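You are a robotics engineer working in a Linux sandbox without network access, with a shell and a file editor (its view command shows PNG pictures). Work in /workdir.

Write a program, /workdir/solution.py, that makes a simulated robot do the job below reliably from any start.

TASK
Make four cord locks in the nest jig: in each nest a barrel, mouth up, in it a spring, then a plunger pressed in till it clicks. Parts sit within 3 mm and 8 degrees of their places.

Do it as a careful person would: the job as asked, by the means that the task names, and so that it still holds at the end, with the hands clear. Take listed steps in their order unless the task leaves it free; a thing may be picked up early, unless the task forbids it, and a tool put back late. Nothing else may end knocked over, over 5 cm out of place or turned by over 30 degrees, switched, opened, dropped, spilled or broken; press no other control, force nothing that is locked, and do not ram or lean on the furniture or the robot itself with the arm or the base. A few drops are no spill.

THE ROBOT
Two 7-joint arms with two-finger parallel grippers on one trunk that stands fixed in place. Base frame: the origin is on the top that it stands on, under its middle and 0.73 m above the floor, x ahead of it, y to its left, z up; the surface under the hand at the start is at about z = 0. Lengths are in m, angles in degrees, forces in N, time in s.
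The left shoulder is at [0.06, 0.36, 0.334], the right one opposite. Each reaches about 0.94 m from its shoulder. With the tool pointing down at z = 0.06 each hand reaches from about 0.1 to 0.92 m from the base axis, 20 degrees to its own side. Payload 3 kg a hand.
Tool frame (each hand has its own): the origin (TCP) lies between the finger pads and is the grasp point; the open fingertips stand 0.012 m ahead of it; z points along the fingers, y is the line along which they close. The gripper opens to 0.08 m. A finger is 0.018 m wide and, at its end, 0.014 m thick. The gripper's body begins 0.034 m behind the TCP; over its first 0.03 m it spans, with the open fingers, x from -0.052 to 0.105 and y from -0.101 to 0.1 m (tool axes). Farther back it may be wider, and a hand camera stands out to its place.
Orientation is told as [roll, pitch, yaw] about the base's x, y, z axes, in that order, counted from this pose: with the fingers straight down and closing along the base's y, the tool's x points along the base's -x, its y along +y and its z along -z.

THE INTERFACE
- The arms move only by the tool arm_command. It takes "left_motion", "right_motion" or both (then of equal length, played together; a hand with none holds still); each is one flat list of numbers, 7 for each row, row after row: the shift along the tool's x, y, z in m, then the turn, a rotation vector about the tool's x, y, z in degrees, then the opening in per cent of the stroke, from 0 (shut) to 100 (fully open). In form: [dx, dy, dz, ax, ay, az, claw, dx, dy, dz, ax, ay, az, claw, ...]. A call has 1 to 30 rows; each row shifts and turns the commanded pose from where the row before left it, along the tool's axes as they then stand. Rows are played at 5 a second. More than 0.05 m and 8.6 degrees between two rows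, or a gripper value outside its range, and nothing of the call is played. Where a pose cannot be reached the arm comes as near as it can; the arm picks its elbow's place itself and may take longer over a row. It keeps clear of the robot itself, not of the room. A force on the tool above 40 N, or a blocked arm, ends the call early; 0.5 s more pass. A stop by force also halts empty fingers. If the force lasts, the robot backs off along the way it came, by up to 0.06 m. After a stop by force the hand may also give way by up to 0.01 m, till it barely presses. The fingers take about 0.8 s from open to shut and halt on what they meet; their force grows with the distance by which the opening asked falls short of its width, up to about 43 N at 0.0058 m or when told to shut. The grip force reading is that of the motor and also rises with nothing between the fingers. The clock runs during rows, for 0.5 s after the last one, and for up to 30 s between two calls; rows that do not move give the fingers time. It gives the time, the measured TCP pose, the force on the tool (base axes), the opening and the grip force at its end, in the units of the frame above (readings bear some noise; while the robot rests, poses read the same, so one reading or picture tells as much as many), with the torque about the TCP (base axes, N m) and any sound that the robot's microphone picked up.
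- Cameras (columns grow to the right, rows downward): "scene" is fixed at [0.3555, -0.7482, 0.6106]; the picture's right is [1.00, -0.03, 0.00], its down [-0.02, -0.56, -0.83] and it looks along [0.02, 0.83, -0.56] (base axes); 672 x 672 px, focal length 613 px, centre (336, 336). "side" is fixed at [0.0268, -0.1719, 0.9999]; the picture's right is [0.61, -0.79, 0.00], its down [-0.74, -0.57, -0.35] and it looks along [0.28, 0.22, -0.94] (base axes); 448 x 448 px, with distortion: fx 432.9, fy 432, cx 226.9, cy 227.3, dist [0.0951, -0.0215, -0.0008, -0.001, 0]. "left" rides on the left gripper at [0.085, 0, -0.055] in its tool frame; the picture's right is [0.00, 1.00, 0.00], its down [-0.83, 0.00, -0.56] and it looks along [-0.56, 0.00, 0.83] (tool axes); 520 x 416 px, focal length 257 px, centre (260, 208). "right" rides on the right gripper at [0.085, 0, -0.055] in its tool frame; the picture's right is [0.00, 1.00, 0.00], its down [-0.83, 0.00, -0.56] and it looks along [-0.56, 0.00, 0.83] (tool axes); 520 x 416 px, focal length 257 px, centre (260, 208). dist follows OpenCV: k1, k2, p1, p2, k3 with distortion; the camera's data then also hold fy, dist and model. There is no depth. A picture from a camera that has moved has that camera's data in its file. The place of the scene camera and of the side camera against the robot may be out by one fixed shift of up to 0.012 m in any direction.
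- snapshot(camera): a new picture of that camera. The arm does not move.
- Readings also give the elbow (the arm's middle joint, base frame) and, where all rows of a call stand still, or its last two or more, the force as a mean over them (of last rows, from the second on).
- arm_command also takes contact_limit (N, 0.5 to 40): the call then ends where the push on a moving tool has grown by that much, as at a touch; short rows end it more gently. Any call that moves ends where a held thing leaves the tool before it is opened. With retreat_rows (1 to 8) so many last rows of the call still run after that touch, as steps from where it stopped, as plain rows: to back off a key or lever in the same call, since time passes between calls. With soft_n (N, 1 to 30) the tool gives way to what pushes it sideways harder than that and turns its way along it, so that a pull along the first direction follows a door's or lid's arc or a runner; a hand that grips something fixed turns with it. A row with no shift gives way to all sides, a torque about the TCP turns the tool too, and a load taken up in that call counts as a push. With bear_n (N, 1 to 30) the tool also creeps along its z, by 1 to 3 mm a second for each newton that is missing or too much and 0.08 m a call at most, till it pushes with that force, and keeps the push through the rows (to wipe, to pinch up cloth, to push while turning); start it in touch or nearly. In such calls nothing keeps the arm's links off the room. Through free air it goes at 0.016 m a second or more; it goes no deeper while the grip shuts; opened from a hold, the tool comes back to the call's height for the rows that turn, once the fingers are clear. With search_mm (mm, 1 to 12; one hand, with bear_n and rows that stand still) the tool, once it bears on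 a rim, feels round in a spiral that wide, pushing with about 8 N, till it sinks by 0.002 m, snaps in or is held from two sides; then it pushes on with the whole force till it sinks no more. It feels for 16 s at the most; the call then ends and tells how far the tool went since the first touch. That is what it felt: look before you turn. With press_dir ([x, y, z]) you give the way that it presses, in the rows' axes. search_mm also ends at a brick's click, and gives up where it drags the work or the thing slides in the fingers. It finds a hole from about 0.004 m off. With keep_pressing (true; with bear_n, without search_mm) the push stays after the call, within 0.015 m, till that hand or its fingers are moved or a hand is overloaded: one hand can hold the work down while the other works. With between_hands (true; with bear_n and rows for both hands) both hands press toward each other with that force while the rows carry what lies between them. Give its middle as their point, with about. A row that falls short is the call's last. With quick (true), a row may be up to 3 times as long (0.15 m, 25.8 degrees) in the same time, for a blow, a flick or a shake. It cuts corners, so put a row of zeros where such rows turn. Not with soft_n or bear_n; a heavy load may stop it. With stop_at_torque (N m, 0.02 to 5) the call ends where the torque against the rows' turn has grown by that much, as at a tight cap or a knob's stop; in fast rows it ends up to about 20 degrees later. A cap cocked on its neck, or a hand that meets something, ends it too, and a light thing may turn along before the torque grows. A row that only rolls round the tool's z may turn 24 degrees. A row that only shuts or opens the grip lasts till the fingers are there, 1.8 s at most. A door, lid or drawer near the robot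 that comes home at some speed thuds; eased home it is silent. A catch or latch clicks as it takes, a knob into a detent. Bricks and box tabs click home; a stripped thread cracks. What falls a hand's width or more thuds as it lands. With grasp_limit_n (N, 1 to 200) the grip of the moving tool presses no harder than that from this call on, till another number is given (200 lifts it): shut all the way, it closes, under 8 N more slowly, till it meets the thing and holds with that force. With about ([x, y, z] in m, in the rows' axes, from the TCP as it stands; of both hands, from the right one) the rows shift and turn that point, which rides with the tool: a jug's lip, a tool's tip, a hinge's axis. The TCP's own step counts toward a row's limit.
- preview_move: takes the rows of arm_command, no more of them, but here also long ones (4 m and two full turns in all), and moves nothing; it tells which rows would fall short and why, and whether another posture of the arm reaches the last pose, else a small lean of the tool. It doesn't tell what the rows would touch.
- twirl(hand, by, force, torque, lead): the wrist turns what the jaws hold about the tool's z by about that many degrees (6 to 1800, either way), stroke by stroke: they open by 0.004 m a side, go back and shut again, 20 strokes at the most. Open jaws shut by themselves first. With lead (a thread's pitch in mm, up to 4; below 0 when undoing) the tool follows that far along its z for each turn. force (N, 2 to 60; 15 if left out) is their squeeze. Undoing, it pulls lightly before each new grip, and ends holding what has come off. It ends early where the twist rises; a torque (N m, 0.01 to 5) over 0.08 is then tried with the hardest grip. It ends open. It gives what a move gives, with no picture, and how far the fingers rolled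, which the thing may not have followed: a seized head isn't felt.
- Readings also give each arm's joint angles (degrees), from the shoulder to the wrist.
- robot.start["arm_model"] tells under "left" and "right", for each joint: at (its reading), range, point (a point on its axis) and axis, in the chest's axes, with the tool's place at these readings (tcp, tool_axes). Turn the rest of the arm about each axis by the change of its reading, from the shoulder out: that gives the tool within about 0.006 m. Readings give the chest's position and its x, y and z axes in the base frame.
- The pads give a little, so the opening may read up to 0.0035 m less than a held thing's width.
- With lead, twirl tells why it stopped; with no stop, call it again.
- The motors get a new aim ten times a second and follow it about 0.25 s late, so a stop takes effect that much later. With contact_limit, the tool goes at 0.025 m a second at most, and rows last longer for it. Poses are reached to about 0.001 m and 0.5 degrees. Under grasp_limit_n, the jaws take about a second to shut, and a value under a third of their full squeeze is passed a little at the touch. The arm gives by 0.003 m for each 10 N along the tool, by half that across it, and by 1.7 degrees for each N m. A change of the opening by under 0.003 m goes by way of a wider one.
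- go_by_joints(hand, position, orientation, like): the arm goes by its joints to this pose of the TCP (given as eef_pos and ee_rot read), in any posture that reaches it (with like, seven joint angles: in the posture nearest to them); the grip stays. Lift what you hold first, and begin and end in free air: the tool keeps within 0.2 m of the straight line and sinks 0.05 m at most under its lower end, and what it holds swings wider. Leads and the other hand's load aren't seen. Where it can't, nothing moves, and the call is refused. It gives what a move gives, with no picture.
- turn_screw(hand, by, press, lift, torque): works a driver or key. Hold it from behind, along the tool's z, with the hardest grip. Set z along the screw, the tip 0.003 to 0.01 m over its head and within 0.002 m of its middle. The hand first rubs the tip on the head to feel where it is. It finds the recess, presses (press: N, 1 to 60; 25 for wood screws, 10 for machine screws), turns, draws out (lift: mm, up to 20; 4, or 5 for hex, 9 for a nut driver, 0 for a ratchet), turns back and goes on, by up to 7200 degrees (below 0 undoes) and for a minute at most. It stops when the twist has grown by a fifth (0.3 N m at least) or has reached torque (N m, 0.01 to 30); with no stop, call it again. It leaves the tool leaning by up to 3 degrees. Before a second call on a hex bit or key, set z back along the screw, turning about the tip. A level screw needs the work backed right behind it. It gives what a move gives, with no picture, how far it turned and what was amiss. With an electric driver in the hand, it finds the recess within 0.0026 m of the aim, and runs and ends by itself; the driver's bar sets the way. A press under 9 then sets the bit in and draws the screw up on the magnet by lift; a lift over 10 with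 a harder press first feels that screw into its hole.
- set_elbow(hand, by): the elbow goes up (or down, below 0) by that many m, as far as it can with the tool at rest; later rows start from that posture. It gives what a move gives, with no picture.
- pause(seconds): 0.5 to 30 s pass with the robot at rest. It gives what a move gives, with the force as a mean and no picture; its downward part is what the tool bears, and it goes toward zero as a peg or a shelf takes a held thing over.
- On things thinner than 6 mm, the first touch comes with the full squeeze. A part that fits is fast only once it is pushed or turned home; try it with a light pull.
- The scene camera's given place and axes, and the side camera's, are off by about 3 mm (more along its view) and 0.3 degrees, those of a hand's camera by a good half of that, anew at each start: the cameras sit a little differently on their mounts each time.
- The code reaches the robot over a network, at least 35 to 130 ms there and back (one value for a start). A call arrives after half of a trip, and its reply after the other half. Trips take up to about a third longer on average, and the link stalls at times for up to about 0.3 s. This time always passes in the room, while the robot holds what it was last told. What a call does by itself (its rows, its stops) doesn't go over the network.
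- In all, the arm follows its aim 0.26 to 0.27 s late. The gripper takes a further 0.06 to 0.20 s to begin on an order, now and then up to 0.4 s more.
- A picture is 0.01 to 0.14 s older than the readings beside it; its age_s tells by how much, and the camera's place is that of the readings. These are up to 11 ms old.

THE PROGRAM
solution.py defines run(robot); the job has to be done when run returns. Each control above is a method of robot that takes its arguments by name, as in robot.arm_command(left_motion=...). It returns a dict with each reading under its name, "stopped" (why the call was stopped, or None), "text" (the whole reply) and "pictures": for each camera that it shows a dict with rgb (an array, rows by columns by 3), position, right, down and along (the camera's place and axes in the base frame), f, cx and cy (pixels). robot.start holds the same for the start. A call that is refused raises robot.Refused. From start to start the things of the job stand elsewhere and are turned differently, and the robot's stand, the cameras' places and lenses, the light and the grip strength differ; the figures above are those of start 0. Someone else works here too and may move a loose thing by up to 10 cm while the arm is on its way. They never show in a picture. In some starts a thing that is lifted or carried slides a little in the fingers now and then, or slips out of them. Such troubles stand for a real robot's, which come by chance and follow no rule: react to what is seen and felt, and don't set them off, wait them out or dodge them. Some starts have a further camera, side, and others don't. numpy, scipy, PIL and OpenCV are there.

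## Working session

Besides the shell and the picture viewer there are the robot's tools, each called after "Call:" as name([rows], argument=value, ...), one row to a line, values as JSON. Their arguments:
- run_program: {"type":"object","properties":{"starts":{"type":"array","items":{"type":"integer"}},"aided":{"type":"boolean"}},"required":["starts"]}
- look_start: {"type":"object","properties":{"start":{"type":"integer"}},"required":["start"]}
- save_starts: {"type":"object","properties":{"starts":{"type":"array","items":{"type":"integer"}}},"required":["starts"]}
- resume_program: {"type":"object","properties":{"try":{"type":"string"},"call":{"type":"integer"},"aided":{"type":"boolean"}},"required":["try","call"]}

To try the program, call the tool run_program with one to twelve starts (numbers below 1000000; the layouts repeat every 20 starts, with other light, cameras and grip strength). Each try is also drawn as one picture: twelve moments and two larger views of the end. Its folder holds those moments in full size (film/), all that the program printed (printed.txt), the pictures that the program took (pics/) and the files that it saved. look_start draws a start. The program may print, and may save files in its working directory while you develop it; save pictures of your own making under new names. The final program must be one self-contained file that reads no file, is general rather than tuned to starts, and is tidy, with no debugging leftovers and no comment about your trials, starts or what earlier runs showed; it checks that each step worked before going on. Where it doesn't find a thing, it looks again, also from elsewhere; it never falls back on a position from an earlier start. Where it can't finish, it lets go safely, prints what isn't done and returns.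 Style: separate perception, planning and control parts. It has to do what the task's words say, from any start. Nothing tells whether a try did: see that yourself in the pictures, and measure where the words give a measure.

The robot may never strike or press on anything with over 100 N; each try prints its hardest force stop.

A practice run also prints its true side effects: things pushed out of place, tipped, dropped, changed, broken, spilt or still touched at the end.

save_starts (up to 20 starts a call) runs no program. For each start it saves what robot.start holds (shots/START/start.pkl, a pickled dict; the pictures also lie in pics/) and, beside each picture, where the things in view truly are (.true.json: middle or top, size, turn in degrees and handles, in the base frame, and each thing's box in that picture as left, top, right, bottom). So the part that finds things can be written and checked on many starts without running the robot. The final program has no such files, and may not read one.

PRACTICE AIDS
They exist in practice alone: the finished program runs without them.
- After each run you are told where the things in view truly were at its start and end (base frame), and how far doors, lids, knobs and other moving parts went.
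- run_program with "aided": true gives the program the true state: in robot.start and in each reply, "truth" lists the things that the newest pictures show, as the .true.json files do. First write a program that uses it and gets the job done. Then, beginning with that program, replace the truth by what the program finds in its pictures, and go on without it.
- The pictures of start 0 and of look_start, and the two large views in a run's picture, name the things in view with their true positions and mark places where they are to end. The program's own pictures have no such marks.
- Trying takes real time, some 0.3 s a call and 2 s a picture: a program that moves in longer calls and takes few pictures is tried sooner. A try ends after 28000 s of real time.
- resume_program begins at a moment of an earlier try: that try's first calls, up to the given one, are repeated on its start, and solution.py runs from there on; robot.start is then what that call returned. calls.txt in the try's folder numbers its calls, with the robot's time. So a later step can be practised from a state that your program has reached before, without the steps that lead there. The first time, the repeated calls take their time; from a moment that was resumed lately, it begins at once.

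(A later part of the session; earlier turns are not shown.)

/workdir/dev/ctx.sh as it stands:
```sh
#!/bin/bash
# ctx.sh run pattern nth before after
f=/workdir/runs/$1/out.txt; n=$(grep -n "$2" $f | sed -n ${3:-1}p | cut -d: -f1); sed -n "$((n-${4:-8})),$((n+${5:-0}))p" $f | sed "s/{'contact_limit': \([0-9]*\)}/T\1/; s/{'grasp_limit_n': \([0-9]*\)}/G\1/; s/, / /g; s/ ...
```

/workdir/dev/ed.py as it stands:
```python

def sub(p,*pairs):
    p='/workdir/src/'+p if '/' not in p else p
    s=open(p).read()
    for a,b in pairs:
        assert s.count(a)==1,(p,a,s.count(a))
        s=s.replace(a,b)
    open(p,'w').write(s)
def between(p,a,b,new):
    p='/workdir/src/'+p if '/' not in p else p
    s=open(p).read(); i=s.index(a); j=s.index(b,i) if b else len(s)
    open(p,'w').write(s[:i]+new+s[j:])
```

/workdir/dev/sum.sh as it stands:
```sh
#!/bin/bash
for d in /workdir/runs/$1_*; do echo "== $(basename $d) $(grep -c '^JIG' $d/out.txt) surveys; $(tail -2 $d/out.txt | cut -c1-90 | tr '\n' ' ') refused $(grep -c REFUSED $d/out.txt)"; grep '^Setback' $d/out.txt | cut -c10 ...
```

```bash
cd /workdir && cp -r src v/src_015
for r in 123 130 133; do grep -B1 "Setback: a pose" runs/015_start$r/out.txt | grep -v '^Set\|^--' | sed "s/{'contact_limit': \([0-9]*\)}/T\1/; s/, / /g; s/  */ /g; s/hand out of reach approached as far as the arm can//; s/F \[[^]]*\]//" | cut -c1-220; done; bash dev/ctx.sh 015_start123 "did not go in" 1 18 0 150
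```

```text
 . 74 t123 l 30 x [-77.6 -0. 289.6] T5 -> [283.9 327.0 207.1] [-0.1 15.0 59.8]  w 32.8 ["left : row 12 (row 12: the arm would meet the robot's body; short by 0.008 m and 0.0 degrees)"]
 . 275 t488 l 30 x [ 77.4 0. 289.6] T5 -> [284.7 326.5 160.0] [0.0 -15.0 -134.9]  w 33.0 ["left : row 17 (row 17: the arm would meet the robot's body; short by 0.01 m and 0.0 degrees)"]
 . 284 t514 l 30 x [-77.7 -0.1 289.6] T5 -> [284.7 327.0 161.7] [-0.2 15.0 45.0]  w 33.0 ["left : row 17 (row 17: the arm would meet the robot's body; short by 0.01 m and 0.0 degrees)"]
 . 293 t542 l 30 x [-77.6 0. 289.6] T5 -> [283.8 322.5 189.6] [0.0 14.9 -74.8]  w 33.0 ["left : row 14 (row 14: the arm would meet the robot's body; short by 0.01 m and 0.0 degrees)"]
 . 245 t384 r 30 x [-77.8 -0. 290. ] T5 -> [276.6 -269.9 225.0] [0.1 14.9 -75.1]  w 18.3 ["right : row 10 (row 10: the arm would meet the robot's body; short by 0.003 m and 0.0 degrees)"]
 . 279 t439 r 30 x [-77.8 -0. 290. ] T5 -> [278.0 -269.5 222.3] [0.1 15.0 -74.9]  w 18.3 ["right : row 11 (row 11: the arm would meet the robot's body; short by 0.01 m and 0.0 degrees)"]
 . 341 t532 r 30 x [-77.8 -0. 290. ] T5 -> [277.9 -270.0 223.4] [0.1 14.9 -74.8]  w 17.2 ["right : row 10 (row 10: the arm would meet the robot's body; short by 0.004 m and 0.0 degrees)"]
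 . 352 t554 r 30 x [ 77.5 0.1 290.1] T5 -> [277.9 -268.8 222.1] [0.0 -15.1 104.7]  w 17.2 ["right : row 11 (row 11: the arm would meet the robot's body; short by 0.01 m and 0.0 degrees)"]
 . 357 t544 r 30 x [-76.7 -0. 286.7] T5 -> [326.3 -325.9 213.4] [0.1 14.9 119.9]  w 25.0 ["right : row 12 (row 12: the arm would meet the robot's body; short by 0.01 m and 0.0 degrees)"]
plan ('left' 'lean' -15 0.0 'put' [0.0 -15.0 135.0] [0.256 0.068 0.011] 3 3.9)
 . 419 t753 l 1 x [0. 0. 0.] -> [299.3 35.1 91.7] [0.2 0.2 -160.0] F [0.2 0.2 0.9] w 17.6 
 . 420 t754 l J [-1 0 1 0 0 0 0] -> [300.3 34.0 92.1] [0.2 -14.8 -179.9] F [0.5 0.3 0.2] w 17.6 
 . 421 shot 143 left
relocate 1 [0.1 0.2 0. ] 0.33
relocate 3 [0.1 0.1 0. ] 0.46
 . 422 t758 l 8 x [18.8 -0.1 69.8] T5 -> [300.0 34.3 19.7] [0.1 -14.8 -179.9] F [0.1 0.4 0.4] w 17.6 
 . 423 t759 l 1 x [0. 0. 0.] G9 -> [300.0 34.3 19.6] [0.1 -14.8 -179.9] F [0.0 -0.3 -0.1] w 9.0 
HELD spring [0.00111 0.0 0.01271] [-0.2554 0.0017 -0.9668]
 . 424 t761 l 7 x [-18.8 0.1 -69.8] -> [300.2 34.3 91.8] [0.1 -14.8 -179.8] F [-0.1 -0.4 -0.3] w 9.0 
 . 425 t763 l J [-5 0 5 0 -1 0 1] -> [257.7 66.9 92.4] [-0.2 -15.0 135.0] F [0.9 0.1 -0.1] w 9.0 
 . 426 shot 144 left
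 count None [0.256 0.068] load
 . 427 t764 l 3 x [ 9.2 -0. 34.2] -> [257.7 66.9 56.6] [-0.2 -15.1 135.3] F [0.9 0.4 0.2] w 9.0 
 . 428 t765 l 1 x [-0.1 0.1 0.8] -> [257.3 66.9 55.6] [-0.2 -15.1 135.3] F [0.5 1.0 0.6] w 9.0 
 . 429 shot 145 left
sag spring -0.7
 . 430 t766 l 1 x [2.5 0. 9.2] T3 -> [257.3 67.9 49.4] [-0.2 -15.1 135.3] F [-0.2 -0.5 0.6] w 9.0 ["stopped in row 1 (left hand): the force on the too
Setback: the spring did not go in.
```

```bash
cd /workdir/dev && bash ctx.sh 015_start123 "did not go in" 1 1 14 330 | cut -c1-330 | grep -v shot; bash ctx.sh 015_start123 "has slid" 1 6 0 150 | grep "shot\|sag";  bash ctx.sh 015_start117 "has slid" 1 6 0 150 | grep "shot\|sag"; for i in 1 2; do bash ctx.sh 015_start120 "has slid" $i 6 0 150 | grep "shot\|sag"; done;  bash ctx.sh 015_start133 "has slid" 1 6 0 150 | grep "shot\|sag"
```

```text
 . 430 t766 l 1 x [2.5 0. 9.2] T3 -> [257.3 67.9 49.4] [-0.2 -15.1 135.3] F [-0.2 -0.5 0.6] w 9.0 ["stopped in row 1 (left hand): the force on the tool changed by as much as was asked; the commanded pose now lies on the row's line as far along as th"]
Setback: the spring did not go in.
 . 431 t768 l 4 x [-10.8 -0.1 -41.2] -> [257.0 67.4 91.8] [-0.2 -15.0 135.3] F [-0.1 -0.5 0.8] w 8.9 
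 . 432 t770 l J [ 1 0 -1 0 0 0 0] -> [372.2 169.1 220.1] [0.2 -14.3 -179.9] F [-0.5 1.0 -0.2] w 9.0 
 . 433 t772 l J [ 4 0 -4 0 0 0 0] -> [437.1 316.8 129.7] [-0.1 -15.1 -134.9] F [-1.8 0.1 -0.5] w 9.0 
 . 434 t773 l J [ 3 0 -3 0 0 0 0] -> [437.6 316.1 92.0] [-0.1 -14.9 -135.0] F [0.2 -0.3 -0.4] w 8.9 
 . 436 t775 l 6 x [17.2 0. 64.2] -> [437.5 316.1 24.8] [-0.1 -14.9 -135.0] F [-0.4 0.5 0.2] w 8.9 
sag spring 0.5
 . 438 t776 l 2 x [1.2 0. 4.3] T3 -> [437.3 316.0 20.9] [-0.1 -14.9 -135.0] F [0.0 0.1 0.2] w 8.9 
RELEASE
 . 439 t777 l 1 x [0. 0. 0.] -> [437.3 316.1 20.8] [-0.1 -14.9 -135.0] F [0.0 0.2 -0.5] w 16.8 
 . 440 t778 l 6 x [-18.4 0. -68.5] -> [437.2 316.1 92.3] [-0.1 -14.8 -135.0] F [-0.2 0.9 0.3] w 16.8 
 . 441 t782 l J [0 0 0 0 0 0 0] -> [419.5 520.3 360.2] [0.0 -0.1 -0.1] F [-0.8 0.3 -0.1] w 16.8 
 . 442 t783 r 1 x [0. 0. 0.] -> [420.0 -519.9 360.0] [0.1 -0.1 0.0] F [-0.2 0.1 0.1] w 40.4 
 . 379 shot 129 left
sag spring 2.8
 . 234 shot 72 right
 . 236 shot 73 right
sag spring 2.8
 . 428 shot 136 left
 . 431 shot 137 left
sag plunger 2.8
 . 458 shot 143 left
 . 461 shot 144 left
sag plunger 2.5
 . 380 shot 125 left
sag plunger -7.0
```

```bash
cd /workdir && wc -l src/*.py && ls dev v | head -150
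```

```text
   92 src/00_head.py
  233 src/10_view.py
  102 src/11_jig.py
  236 src/12_parts.py
  124 src/13_scene.py
  109 src/14_close.py
  109 src/20_kin.py
   94 src/21_space.py
  222 src/22_plan.py
  129 src/23_grasp.py
   87 src/24_task.py
  153 src/30_arm.py
  322 src/31_job.py
 2012 total
dev:
base.py
ctx.sh
data.py
ed.py
exp.py
exp2.py
exp3.py
exp4.py
hm.py
mk.py
mk2.py
mknest.py
mont.py
show.py
spy.py
sum.sh
t1.py
t10.py
t11.py
t12.py
t13.py
t14.py
t15.py
t16.py
t17.py
t18.py
t19.py
t2.py
t20.py
t21.py
t22.py
t23.py
t24.py
t25.py
t26.py
t27.py
t28.py
t29.py
t3.py
t30.py
t31.py
t32.py
t33.py
t34.py
t35.py
t36.py
t4.py
t40.py
t41.py
t42.py
t43.py
t44.py
t45.py
t46.py
t47.py
t48.py
t49.py
t5.py
t50.py
t51.py
t52.py
t53.py
t54.py
t55.py
t56.py
t57.py
t58.py
t59.py
t6.py
t7.py
t8.py
t9.py

v:
a.png
b.png
barrel.png
h_008_start100.png
h_008_start102.png
h_008_start104.png
h_008_start105.png
h_008_start109.png
h_008_start111.png
h_008_start113.png
h_008_start114.png
h_008_start117.png
h_008_start118.png
m0.png
m1.png
mouth0.pkl
mouth1.pkl
nest_012_start100.pkl
nest_012_start102.pkl
nest_012_start103.pkl
nest_012_start105.pkl
nest_012_start106.pkl
nest_012_start107.pkl
nest_012_start108.pkl
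nest_012_start111.pkl
nest_012_start117.pkl
nest_012_start118.pkl
nest_013_start102.pkl
nest_013_start104.pkl
nest_013_start105.pkl
nest_013_start109.pkl
nest_013_start111.pkl
nest_013_start114.pkl
nest_013_start117.pkl
nest_013_start118.pkl
o0.txt
o1.txt
plunger.png
prof
src_012
src_013
src_015
thumb.png
w_008_start100.pkl
w_008_start102.pkl
w_008_start104.pkl
w_008_start105.pkl
w_008_start109.pkl
w_008_start111.pkl
w_008_start113.pkl
w_008_start114.pkl
w_008_start117.pkl
w_008_start118.pkl
w_012_start100.pkl
w_012_start103.pkl
w_012_start106.pkl
w_012_start107.pkl
w_012_start108.pkl
w_013_start102.pkl
w_013_start104.pkl
w_013_start105.pkl
w_013_start109.pkl
w_013_start111.pkl
w_013_start114.pkl
w_013_start117.pkl
w_013_start118.pkl
```

```bash
cd /workdir && cat src/00_head.py src/20_kin.py src/21_space.py src/22_plan.py
```

```text
"""Assembles four cord locks (barrel, spring, plunger) in the nest jig.

The file has four parts: geometry, perception, planning and control.
Lengths are in m and forces in N. Angles are in degrees, except for joint angles (radians).
"""
import itertools
import re
from contextlib import contextmanager, suppress
from dataclasses import dataclass, field, replace
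from functools import cache, cached_property

import cv2
import numpy as np
from scipy import ndimage
from scipy.optimize import least_squares
from scipy.spatial.transform import Rotation

# ======================================================================================
# Geometry
# ======================================================================================

UP = np.array([0.0, 0.0, 1.0])
TOOL_DOWN = np.diag([-1.0, 1.0, -1.0])
STROKE = 0.08
FINGER_TIP = 0.012
FINGER_HALF_WIDTH = 0.009


def unit(v):
    return v / np.linalg.norm(v, axis=-1, keepdims=True)


def angle_between(a, b):
    return np.degrees(np.arccos(np.clip(np.dot(a, b), -1.0, 1.0)))


def apart(a, b):
    """Horizontal distance between two points."""
    return np.hypot(a[0] - b[0], a[1] - b[1])


@dataclass(frozen=True, eq=False)
class Pose:
    """A frame: its origin p, and its axes as the columns of R."""
    p: np.ndarray
    R: np.ndarray

    @staticmethod
    def from_reading(position, roll_pitch_yaw):
        turn = Rotation.from_euler("xyz", roll_pitch_yaw, degrees=True).as_matrix()
        return Pose(np.array(position, float), turn @ TOOL_DOWN)

    @staticmethod
    def leaning(position, yaw, lean):
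        """A tool pose with level jaws; a positive lean raises the camera's side."""
        return Pose.from_reading(position, [0.0, lean, yaw])

    def roll_pitch_yaw(self):
        return Rotation.from_matrix(self.R @ TOOL_DOWN).as_euler("xyz", degrees=True)

    def outward(self, points):
        return np.asarray(points) @ self.R.T + self.p

    def inward(self, points):
        return (np.asarray(points) - self.p) @ self.R

    def shifted(self, by):
        return Pose(self.p + by, self.R)


def circle(count):
    angles = np.arange(count) * 2 * np.pi / count
    return np.column_stack([np.cos(angles), np.sin(angles), 0 * angles])


def direction(tilt, heading):
    tilt, heading = np.radians([tilt, heading])
    return np.array([np.sin(tilt) * np.cos(heading), np.sin(tilt) * np.sin(heading), np.cos(tilt)])


def box_corners(xs, ys, zs):
    return np.array(list(itertools.product(xs, ys, zs)))


def finger_hulls(opening):
    """Corners of the convex pieces of both fingers, in the tool frame."""
    # Cross sections from the tip back: z, half width, inner face and outer face.
    sections = [(FINGER_TIP, 0.009, 0.0, 0.0142), (-0.007, 0.009, 0.0, 0.0155),
                (-0.024, 0.0105, 0.004, 0.0265), (-0.036, 0.0105, 0.004, 0.0265)]
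    cuts = [box_corners((-w, w), (inner, outer), (z,)) + [0, opening / 2, 0]
            for z, w, inner, outer in sections]
    return [np.vstack(pair) * [1, side, 1] for pair in zip(cuts, cuts[1:]) for side in (1, -1)]


# ======================================================================================
# Planning
# ======================================================================================

# Balls that cover the right arm when all its joints read zero: the joint that carries the ball,
# the joint from whose point it is measured, its offset and its radius. The left arm mirrors it.
LINK_BALLS = [
    (0, 0, (0, 0, -0.17), 0.06), (0, 0, (0, -0.01, -0.11), 0.06), (0, 0, (0, -0.045, -0.05), 0.06),
    (0, 0, (0, -0.075, 0), 0.06), (1, 1, (0, 0, 0), 0.06), (1, 1, (0, 0.075, 0), 0.06),
    (1, 1, (0, 0.045, 0.055), 0.06), (1, 1, (0, 0.01, 0.115), 0.06), (1, 1, (0, 0, 0.17), 0.06),
    (2, 2, (0, 0, -0.09), 0.06), (2, 2, (0.035, 0.03, -0.045), 0.06), (2, 3, (0, 0.058, 0), 0.058),
    (3, 3, (0, 0, 0), 0.055), (3, 3, (0, -0.058, 0), 0.058), (3, 3, (-0.045, -0.03, 0.04), 0.06),
    (3, 4, (0, 0, -0.29), 0.06), (4, 4, (0, 0, -0.225), 0.06), (4, 4, (0, 0.035, -0.18), 0.055),
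    (4, 4, (0, 0.072, -0.13), 0.042), (4, 4, (0, 0.085, -0.085), 0.04),
    (4, 4, (0, 0.085, -0.04), 0.043), (4, 4, (0, 0.078, 0), 0.055), (4, 4, (0, 0.035, 0), 0.055),
    (5, 5, (0, 0, 0), 0.052), (5, 5, (-0.045, 0, 0), 0.052), (5, 6, (0, 0, -0.145), 0.055),
    (5, 6, (0, 0, -0.107), 0.048), (5, 6, (0, 0, -0.075), 0.047), (6, 6, (0, 0, -0.045), 0.047)]
BALL_RADII = np.array([ball[3] for ball in LINK_BALLS])
FIRST_UPPER_ARM_BALL = 7
FIRST_ELBOW_BALL = 11


def cross_matrix(v):
    return np.array([[0, -v[2], v[1]], [v[2], 0, -v[0]], [-v[1], v[0], 0]])


class Kinematics:
    """Forward and inverse kinematics of one arm, for many postures at once."""

    def __init__(self, model, chest):
        self.low, self.high = np.radians(model["range"]).T
        self.points = chest.outward(model["point"])
        self.axes = unit(np.array(model["axis"])) @ chest.R.T
        self.tool = Pose(chest.outward(model["tcp"]), chest.R @ np.array(model["tool_axes"]).T)
        points, axes, p, R = self.chain(-np.radians([model["at"]]))
        self.points, self.axes, self.tool = points[0], axes[0], Pose(p[0], R[0])
        self.side = np.sign(self.points[0, 1])

    def link_frames(self, q):
        R, t = np.tile(np.eye(3), (len(q), 1, 1)), np.zeros((len(q), 3))
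        turns, shifts = [], []
        for point, axis, angle in zip(self.points, self.axes, q.T[:, :, None, None]):
            K = cross_matrix(axis)
            turn = np.eye(3) + np.sin(angle) * K + (1 - np.cos(angle)) * (K @ K)
            t = t + np.einsum("nij,nj->ni", R, point - turn @ point)
            R = R @ turn
            turns.append(R)
            shifts.append(t)
        return np.stack(turns, 1), np.stack(shifts, 1)

    def chain(self, q):
        """The joints' points and axes, and the tool's position and axes."""
        R, t = self.link_frames(q)
        points = np.einsum("nkij,kj->nki", R, self.points) + t
        axes = np.einsum("nkij,kj->nki", R, self.axes)
        return points, axes, R[:, -1] @ self.tool.p + t[:, -1], R[:, -1] @ self.tool.R

    def balls(self, q):
        R, t = self.link_frames(q)
        links = [ball[0] for ball in LINK_BALLS]
        mirror = np.array([1, -self.side, 1])
        centres = np.array([self.points[joint] + mirror * offset for _, joint, offset, _ in LINK_BALLS])
        return np.einsum("nkij,kj->nki", R[:, links], centres) + t[:, links]

    def strain(self, q):
        """Cost of a posture, and its gradient: low with the elbow up and no joint near its end."""
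        zone = np.radians(25)
        near_end = (np.maximum(q - self.high + zone, 0) - np.maximum(self.low + zone - q, 0)) / zone
        weights = np.array([0.0, 0.0, 0.5, 0.0, 0.05, 0.0, 0.0])
        cost = (2 * near_end ** 2 + weights * q ** 2).sum(-1)
        return cost, 4 * near_end / zone + 2 * weights * q

    def solve(self, poses, seeds, relax=True):
        """Postures that reach the poses, and whether each does.

        With relax, the spare joint is used to ease the posture; without, it stays near its seed.
        """
        aim_p, aim_R = np.array([a.p for a in poses]), np.array([a.R for a in poses])
        q = np.array(np.broadcast_to(seeds, (len(poses), 7)))
        spare = np.radians(4)
        rounds = 50 if relax else 10
        for left in range(rounds, -1, -1):
            points, axes, p, R = self.chain(q)
            twist = Rotation.from_matrix(aim_R @ R.transpose(0, 2, 1)).as_rotvec()
            error = np.hstack([aim_p - p, 0.25 * twist])
            if not left:
                return q, np.linalg.norm(error, axis=1) < 0.001
            Jt = np.concatenate([np.cross(axes, p[:, None] - points), 0.25 * axes], 2)
            J = Jt.transpose(0, 2, 1)
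            ease = np.clip(-0.1 * self.strain(q)[1], -0.1, 0.1) * (relax and left > 6)
            rest = error[..., None] - J @ ease[..., None]
            step = ease + (Jt @ np.linalg.solve(J @ Jt + 1e-4 * np.eye(6), rest))[..., 0]
            step /= np.maximum(1, np.abs(step).max(1, keepdims=True) / 0.35)
            q = np.clip(q + step, self.low + spare, self.high - spare)

    def natural(self, poses):
        """Elbow-up postures that reach the poses, and whether each does."""
        seeds = np.tile(np.radians([0.0, 10, 0, 120, 0, 50, 0]), (len(poses), 1))
        sense = self.axes[0, 2]
        for seed, pose in zip(seeds, poses):
            wrist = pose.outward([0, 0, -0.2]) - self.points[0]
            bearing = np.arctan2(wrist[1], wrist[0])
            yaw = np.arctan2(-pose.R[0, 1], pose.R[1, 1])
            middle = (self.low[6] + self.high[6]) / 2
            seed[0] = sense * bearing
            seed[6] = (sense * (bearing - yaw) - middle + np.pi) % (2 * np.pi) - np.pi + middle
        return self.solve(poses, seeds)


# ---- Free space -----------------------------------------------------------------------

def skin(corners, step):
    """Points on the faces of a block with eight corners."""
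    block = corners.reshape(2, 2, 2, 3)
    for axis in range(3):
        first, last = np.moveaxis(block, axis, 0)
        count = int(np.linalg.norm(last - first, axis=-1).max() / step) + 2
        block = np.linspace(first, last, count, axis=axis)
    outer = np.ones(block.shape[:3], bool)
    outer[1:-1, 1:-1, 1:-1] = False
    return block[outer]


def finger_points(opening):
    return np.vstack([skin(hull, 0.005 if hull[:, 2].max() > 0 else 0.01)
                      for hull in finger_hulls(opening)])


HAND_CAMERA_SLANT = 34
HAND_CAMERA = Pose(np.array([0.085, 0.0, -0.055]),
                   Rotation.from_euler("y", -HAND_CAMERA_SLANT, degrees=True).as_matrix())
# The gripper's body, its flange, the block on its side, the last link with its two lugs,
# and the camera with its stalk.
HAND_POINTS = np.vstack([skin(corners, 0.016) for corners in (
    box_corners((-0.02, 0.02), (-0.102, 0.102), (-0.1, -0.034)),
    box_corners((-0.032, 0.032), (-0.04, 0.04), (-0.103, -0.075)),
    box_corners((-0.052, -0.037), (-0.016, 0.016), (-0.08, -0.045)),
    box_corners((-0.044, 0.044), (-0.035, 0.035), (-0.13, -0.103)),
    box_corners((-0.028, 0.028), (-0.09, 0.09), (-0.145, -0.103)),
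    box_corners((0.035, 0.08), (-0.004, 0.004), (-0.095, -0.07)),
    HAND_CAMERA.outward(box_corners((-0.012, 0.012), (-0.012, 0.012), (-0.024, 0))))])
LOAD_POINTS = skin(box_corners((-0.012, 0.012), (-0.012, 0.012), (0.012, 0.024)), 0.013)


@dataclass(frozen=True, eq=False)
class Block:
    """A box grown sideways by a radius; a cylinder if the box has no width."""
    frame: Pose
    half_size: tuple
    radius: float

    @staticmethod
    def upright(centre, half_size, radius):
        return Block(Pose(np.array(centre), np.eye(3)), half_size, radius)

    @staticmethod
    def around(part):
        return Block(part.frame, (0, 0, part.shape.height / 2), part.shape.radius)

    def gaps(self, points):
        x, y, z = np.moveaxis(np.maximum(np.abs(self.frame.inward(points)) - self.half_size, 0), -1, 0)
        return np.hypot(np.maximum(np.hypot(x, y) - self.radius, 0), z)


# The robot's trunk: its foot, its neck, the bracket that juts out, and the pole.
TRUNK = [Block.upright(*sizes) for sizes in (
    ((0, 0, 0), (0, 0, 0.045), 0.052), ((0, 0, 0), (0, 0, 0.105), 0.04),
    ((-0.016, 0, 0.1125), (0.094, 0.025, 0.01), 0.0), ((-0.045, 0, 0.5), (0.05, 0, 0.4), 0.02))]


def pedestal_zones(trim):
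    """The room round the arms' pedestals that the robot will not enter."""
    return [Block.upright((0.06, y, 0.105), (0, 0, 0.075), 0.103 - trim / 2) for y in (-0.36, 0.36)]


class Space:
    """Distances from the things that stay put: clutter, fixtures, the back wall and the trunk."""
    LEVELS = np.float32([TRAY_FLOOR, NEST_FLOOR, FLAT_TOP, JIG_TOP, *np.arange(0.025, TALLEST, 0.01)])

    def __init__(self, ground, clutter, trim=0.0):
        """The outlines err outward; in tight places, trim takes that much off them."""
        self.trim, self.body = trim, TRUNK + pedestal_zones(trim)
        trimmed = cv2.erode(clutter, disc(trim / CELL))
        heights = np.maximum(ground.heights, np.where(footprint(0.075 * RING), 0, trimmed))
        self.reaches = np.dstack([distance_to(heights > below + 1e-4) * CELL
                                  for below in (0, *self.LEVELS[:-1])])
        open_rows = np.flatnonzero((clutter < TALLEST / 2).mean(1) > 0.1)
        self.wall = BENCH_X[0] + CELL * open_rows.max()

    def gaps(self, points):
        sideways = np.maximum(self.reaches[cells_of(points)] - np.float32(CELL / 2), 0)
        above = np.maximum(np.float32(points[..., 2:]) - self.LEVELS, 0)
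        clutter = np.sqrt((sideways ** 2 + above ** 2).min(-1))
        return np.min([clutter, self.wall - points[..., 0], *(b.gaps(points) for b in self.body)], 0)


def ball_gaps(points, centres, radii):
    """The distance from each set of points to the nearest of its set of balls."""
    squares = ((points ** 2).sum(-1)[..., None] + (centres ** 2).sum(-1)[..., None, :]
               - 2 * points @ np.swapaxes(centres, -1, -2))
    return (np.sqrt(np.maximum(squares, 0)) - radii).min(-1)


# ---- Postures and routes --------------------------------------------------------------

HOVER = 0.092
# Where a slide toward a pose may begin: the height, and how far back along a leaning tool.
HOVERS = ((HOVER, 0.0), (HOVER, 0.07), (HOVER, 0.14), (0.17, 0.0), (0.32, 0.0))
FINGER_GAP, HAND_GAP, ARM_GAP, SWING_GAP = 0.001, 0.004, 0.008, 0.012
VIEW_DISTANCES = (0.155, 0.21, 0.3)
JOINT_WEIGHTS = np.array([1.0, 1.0, 0.7, 0.7, 0.4, 0.4, 0.25])


@dataclass(frozen=True, eq=False)
class Stance:
    """A pose of the tool, with the posture in which the arm takes it."""
    pose: Pose
    posture: np.ndarray


@dataclass(frozen=True, eq=False)
class Reach:
    """A pose of the tool, the stance in free air from which it is reached, and what it costs."""
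    pose: Pose
    hover: Stance
    cost: float


def carry(points, p, R):
    """Where points of the tool are, for each of many positions and orientations."""
    return points @ R.transpose(0, 2, 1) + p[:, None]


def joint_travel(a, b):
    return np.linalg.norm((a - b) * JOINT_WEIGHTS, axis=-1)


def own_side_stance(kinematics, x, y, z, yaw, lean):
    """A stance high over the bench; y counts toward the arm's own side."""
    pose = Pose.leaning([x, y * kinematics.side, z], yaw, lean)
    return Stance(pose, kinematics.natural([pose])[0][0])


def park_stance(kinematics):
    return own_side_stance(kinematics, 0.42, 0.52, 0.36, 0, 0)


def survey_stances(kinematics):
    """A round of stances from which an arm's camera sees its half of the bench from all sides."""
    return [own_side_stance(kinematics, *place) for place in (
        (0.54, 0.44, 0.34, 180, 10), (0.54, 0.26, 0.34, 180, 10), (0.54, 0.08, 0.34, 180, 10),
        (0.46, 0.08, 0.32, 0, 20), (0.28, 0.02, 0.23, 0, 30), (0.26, 0.17, 0.23, 0, 30),
        (0.46, 0.26, 0.32, 0, 20), (0.34, 0.36, 0.30, 0, 25), (0.46, 0.44, 0.32, 0, 20))]


@dataclass
class Mishaps:
    """The poses, and the swings from one posture to another, that went wrong for an arm lately."""
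    poses: list = field(default_factory=list)
    swings: list = field(default_factory=list)

    def distrust(self, pose):
        """1 for each time that this pose went wrong, less for poses near it."""
        return sum(np.exp(-np.sum((pose.p - bad.p) ** 2) / 0.03 ** 2 - 2 * np.sum((pose.R - bad.R) ** 2))
                   for bad in self.poses)

    def bars(self, start, end):
        return any(joint_travel(start, a) + joint_travel(end, b) < 0.1 for a, b in self.swings)


class Navigator:
    """Finds postures and routes for one arm while the other is parked."""

    def __init__(self, kinematics, parked, space, parts, mishaps):
        self.kinematics, self.space, self.parts, self.mishaps = kinematics, space, parts, mishaps
        park = park_stance(parked)
        self.parked_balls = np.vstack([parked.balls(park.posture[None])[0],
                                       park.pose.outward([0, 0, -0.07])])
        self.parked_radii = np.r_[BALL_RADII, 0.115] + 0.015 - 2 * space.trim

    def margins(self, points, gap, scale, skip):
        """How far beyond a gap each set of points stays from everything, and a cost of nearness."""
        gaps, low = self.space.gaps(points), points[..., 2] < 0.08
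        gaps[~low] = np.minimum(gaps[~low], ball_gaps(points[~low], self.parked_balls, self.parked_radii))
        parts = [Block.around(part).gaps(points[low]) for part in self.parts if part is not skip]
        gaps[low] = np.min([gaps[low], *parts], 0)
        nearness = np.log1p(np.exp((gap - gaps) / scale).sum(1))
        return (np.minimum(gaps, points[..., 2]) - gap).min(1), 0.3 * nearness

    def hand_margins(self, p, R, tips, skip=None, stride=1):
        tips, hand = (carry(points[::stride], p, R) for points in (tips, HAND_POINTS))
        least, cost = zip(self.margins(tips, FINGER_GAP, 0.004, skip),
                          self.margins(hand, HAND_GAP, 0.008, skip))
        return np.minimum(*least), sum(cost)

    def arm_margins(self, p, R, postures):
        balls, hand = self.kinematics.balls(postures), carry(HAND_POINTS[::5], p, R)
        own = ball_gaps(hand, balls[:, :FIRST_ELBOW_BALL], BALL_RADII[:FIRST_ELBOW_BALL]).min(1)
        least, cost = self.margins(balls[:, FIRST_UPPER_ARM_BALL:],
                                   BALL_RADII[FIRST_UPPER_ARM_BALL:] + ARM_GAP, 0.012, None)
        return np.minimum(least, own - 2 * ARM_GAP), cost

    def reaches(self, poses, opening, skip=None):
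        """Those of the poses that the tool can slide to, each from its nearest hover in free air."""
        tips = finger_points(opening)
        p, R = np.reshape([a.p for a in poses], (-1, 3)), np.reshape([a.R for a in poses], (-1, 3, 3))
        for stride in (11, 1):
            least, cost = self.hand_margins(p, R, tips, skip, stride)
            p, R, cost = p[least >= 0], R[least >= 0], cost[least >= 0]
            if not len(p):
                return []
        poses = list(map(Pose, p, R))
        down, wanting = self.kinematics.natural(poses)
        least, nearness = self.arm_margins(p, R, down)
        wanting &= least >= 0
        across = np.maximum(-p[:, 1] * self.kinematics.side - 0.05, 0)
        cost += nearness + self.kinematics.strain(down)[0] + 10 * across
        found = []
        for height, back in HOVERS:
            if not wanting.any():
                break
            ways = np.maximum(height - p[:, 2:], 0) * UP - back * R[:, :, 2] * [1, 1, 0]
            hovers = list(map(Pose, p + ways, R))
            up, good = self.kinematics.solve(hovers, down, relax=False)
            good &= wanting
            for share in np.linspace(1, 0, int(height / 0.025), endpoint=False):
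                at = (p + share * ways)[good], R[good]
                least = np.minimum(self.hand_margins(*at, tips, skip)[0],
                                   self.arm_margins(*at, (down + share * (up - down))[good])[0])
                good[good] = least >= (0.006 if share == 1 else 0)
            found += [Reach(poses[i], Stance(hovers[i], up[i]), cost[i] + 3 * (height - HOVER + back))
                      for i in np.flatnonzero(good)]
            wanting &= ~good
        doubts = [max(map(self.mishaps.distrust, (reach.pose, reach.hover.pose))) for reach in found]
        return [replace(reach, cost=reach.cost + 8 * doubt)
                for reach, doubt in zip(found, doubts) if doubt < 0.9]

    def swing_margins(self, postures, opening):
        _, _, p, R = self.kinematics.chain(postures)
        tips = np.vstack([finger_points(opening)[::3], LOAD_POINTS])
        return np.minimum(self.hand_margins(p, R, tips)[0], self.arm_margins(p, R, postures)[0])

    def can_swing(self, start, end, opening):
        """Whether the straight line between two postures keeps clear of everything."""
        count = int(joint_travel(start.posture, end.posture) / 0.04) + 3
        postures = np.linspace(start.posture, end.posture, count)
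        p = self.kinematics.chain(postures)[2]
        if (self.mishaps.bars(start.posture, end.posture)
                or np.linalg.norm(p - np.linspace(p[0], p[-1], count), axis=1).max() > 0.17
                or p[:, 2].min() < min(p[0, 2], p[-1, 2]) - 0.035):
            return False
        least = self.swing_margins(postures, opening)
        needed = [least[k] - 0.003 + 0.03 * joint_travel(postures, postures[k]) for k in (0, -1)]
        return bool((least >= np.minimum(np.min(needed, 0), SWING_GAP)).all())

    def route(self, start, end, opening):
        """The stances of the shortest clear way, its end included; None if there is none."""
        if self.can_swing(start, end, opening):
            return [end]
        halfway = (start.posture + end.posture) / 2
        _, _, p, R = self.kinematics.chain(halfway[None])
        middle = own_side_stance(self.kinematics, 0.33, 0.05, 0.35, 0, 0)
        poses, seeds = zip(*(
            (Pose(np.r_[s.pose.p[:2] + share * (middle.pose.p - s.pose.p)[:2], max(z, s.pose.p[2])], s.pose.R),
             s.posture)
            for s in (start, Stance(Pose(p[0], R[0]), halfway), end)
            for z, share in ((0.13, 0), (0.22, 0), (0.35, 0), (0.1, 0.3), (0.15, 0.7))))
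        postures, good = self.kinematics.solve(poses, np.array(seeds))
        good &= self.swing_margins(postures, opening) > 0.006
        stops = [Stance(poses[i], postures[i]) for i in np.flatnonzero(good)]
        stops += [middle, park_stance(self.kinematics), end]
        ways = [(0.0, [start])]
        while ways:
            ways.sort(key=lambda way: -way[0] - joint_travel(way[1][-1].posture, end.posture))
            length, way = ways.pop()
            last = way[-1]
            if last is start or (last in stops and self.can_swing(way[-2], last, opening)):
                if last is end:
                    return way[1:]
                stops = [stop for stop in stops if stop is not last]
                ways += [(length + 0.1 + joint_travel(last.posture, stop.posture), way + [stop])
                         for stop in stops]
        return None

    def viewpoints(self, spot, posture, count, slant, taken=(), distances=VIEW_DISTANCES):
        """Reaches from which the camera sees a spot from different sides, at about that slant."""
        options = []
        for distance, lean in sorted(itertools.product(distances, (20, 0, -20)),
                                     key=lambda option: view_cost(*option, slant)):
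            aimed_at = HAND_CAMERA.outward(distance * UP)
            poses = [Pose.leaning(spot, yaw, lean) for yaw in range(0, 360, 20)]
            poses = [pose.shifted(-pose.R @ aimed_at) for pose in poses]
            poses = [pose for pose in poses if self.sees(pose.outward(HAND_CAMERA.p), spot)]
            options += [replace(reach, cost=reach.cost + view_cost(distance, lean, slant))
                        for reach in self.reaches(poses, 0.04)]
            chosen = spread_out(options, spot, posture, count, taken)
            if len(chosen) == count:
                break
        return chosen

    def sees(self, eye, spot):
        return self.space.gaps(np.linspace(eye, spot + 0.02 * unit(eye - spot), 30)).min() > 0.004


def view_cost(distance, lean, slant):
    return 15 * (distance - VIEW_DISTANCES[0]) + abs(HAND_CAMERA_SLANT - lean - slant) / 30


def spread_out(options, spot, posture, count, taken):
    """The cheapest viewpoints, count at most, whose bearings differ from each other's and the taken."""
    def bearing(eye):
        return unit((eye - spot)[:2])

    chosen, eyes = [], list(taken)
    while len(chosen) < count:
        options = [reach for reach in options if all(
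            angle_between(bearing(reach.pose.outward(HAND_CAMERA.p)), bearing(eye)) > 55 for eye in eyes)]
        if not options:
            break
        chosen.append(min(options, key=lambda r: r.cost + 0.3 * joint_travel(r.hover.posture, posture)))
        posture = chosen[-1].hover.posture
        eyes.append(chosen[-1].pose.outward(HAND_CAMERA.p))
    return chosen
```

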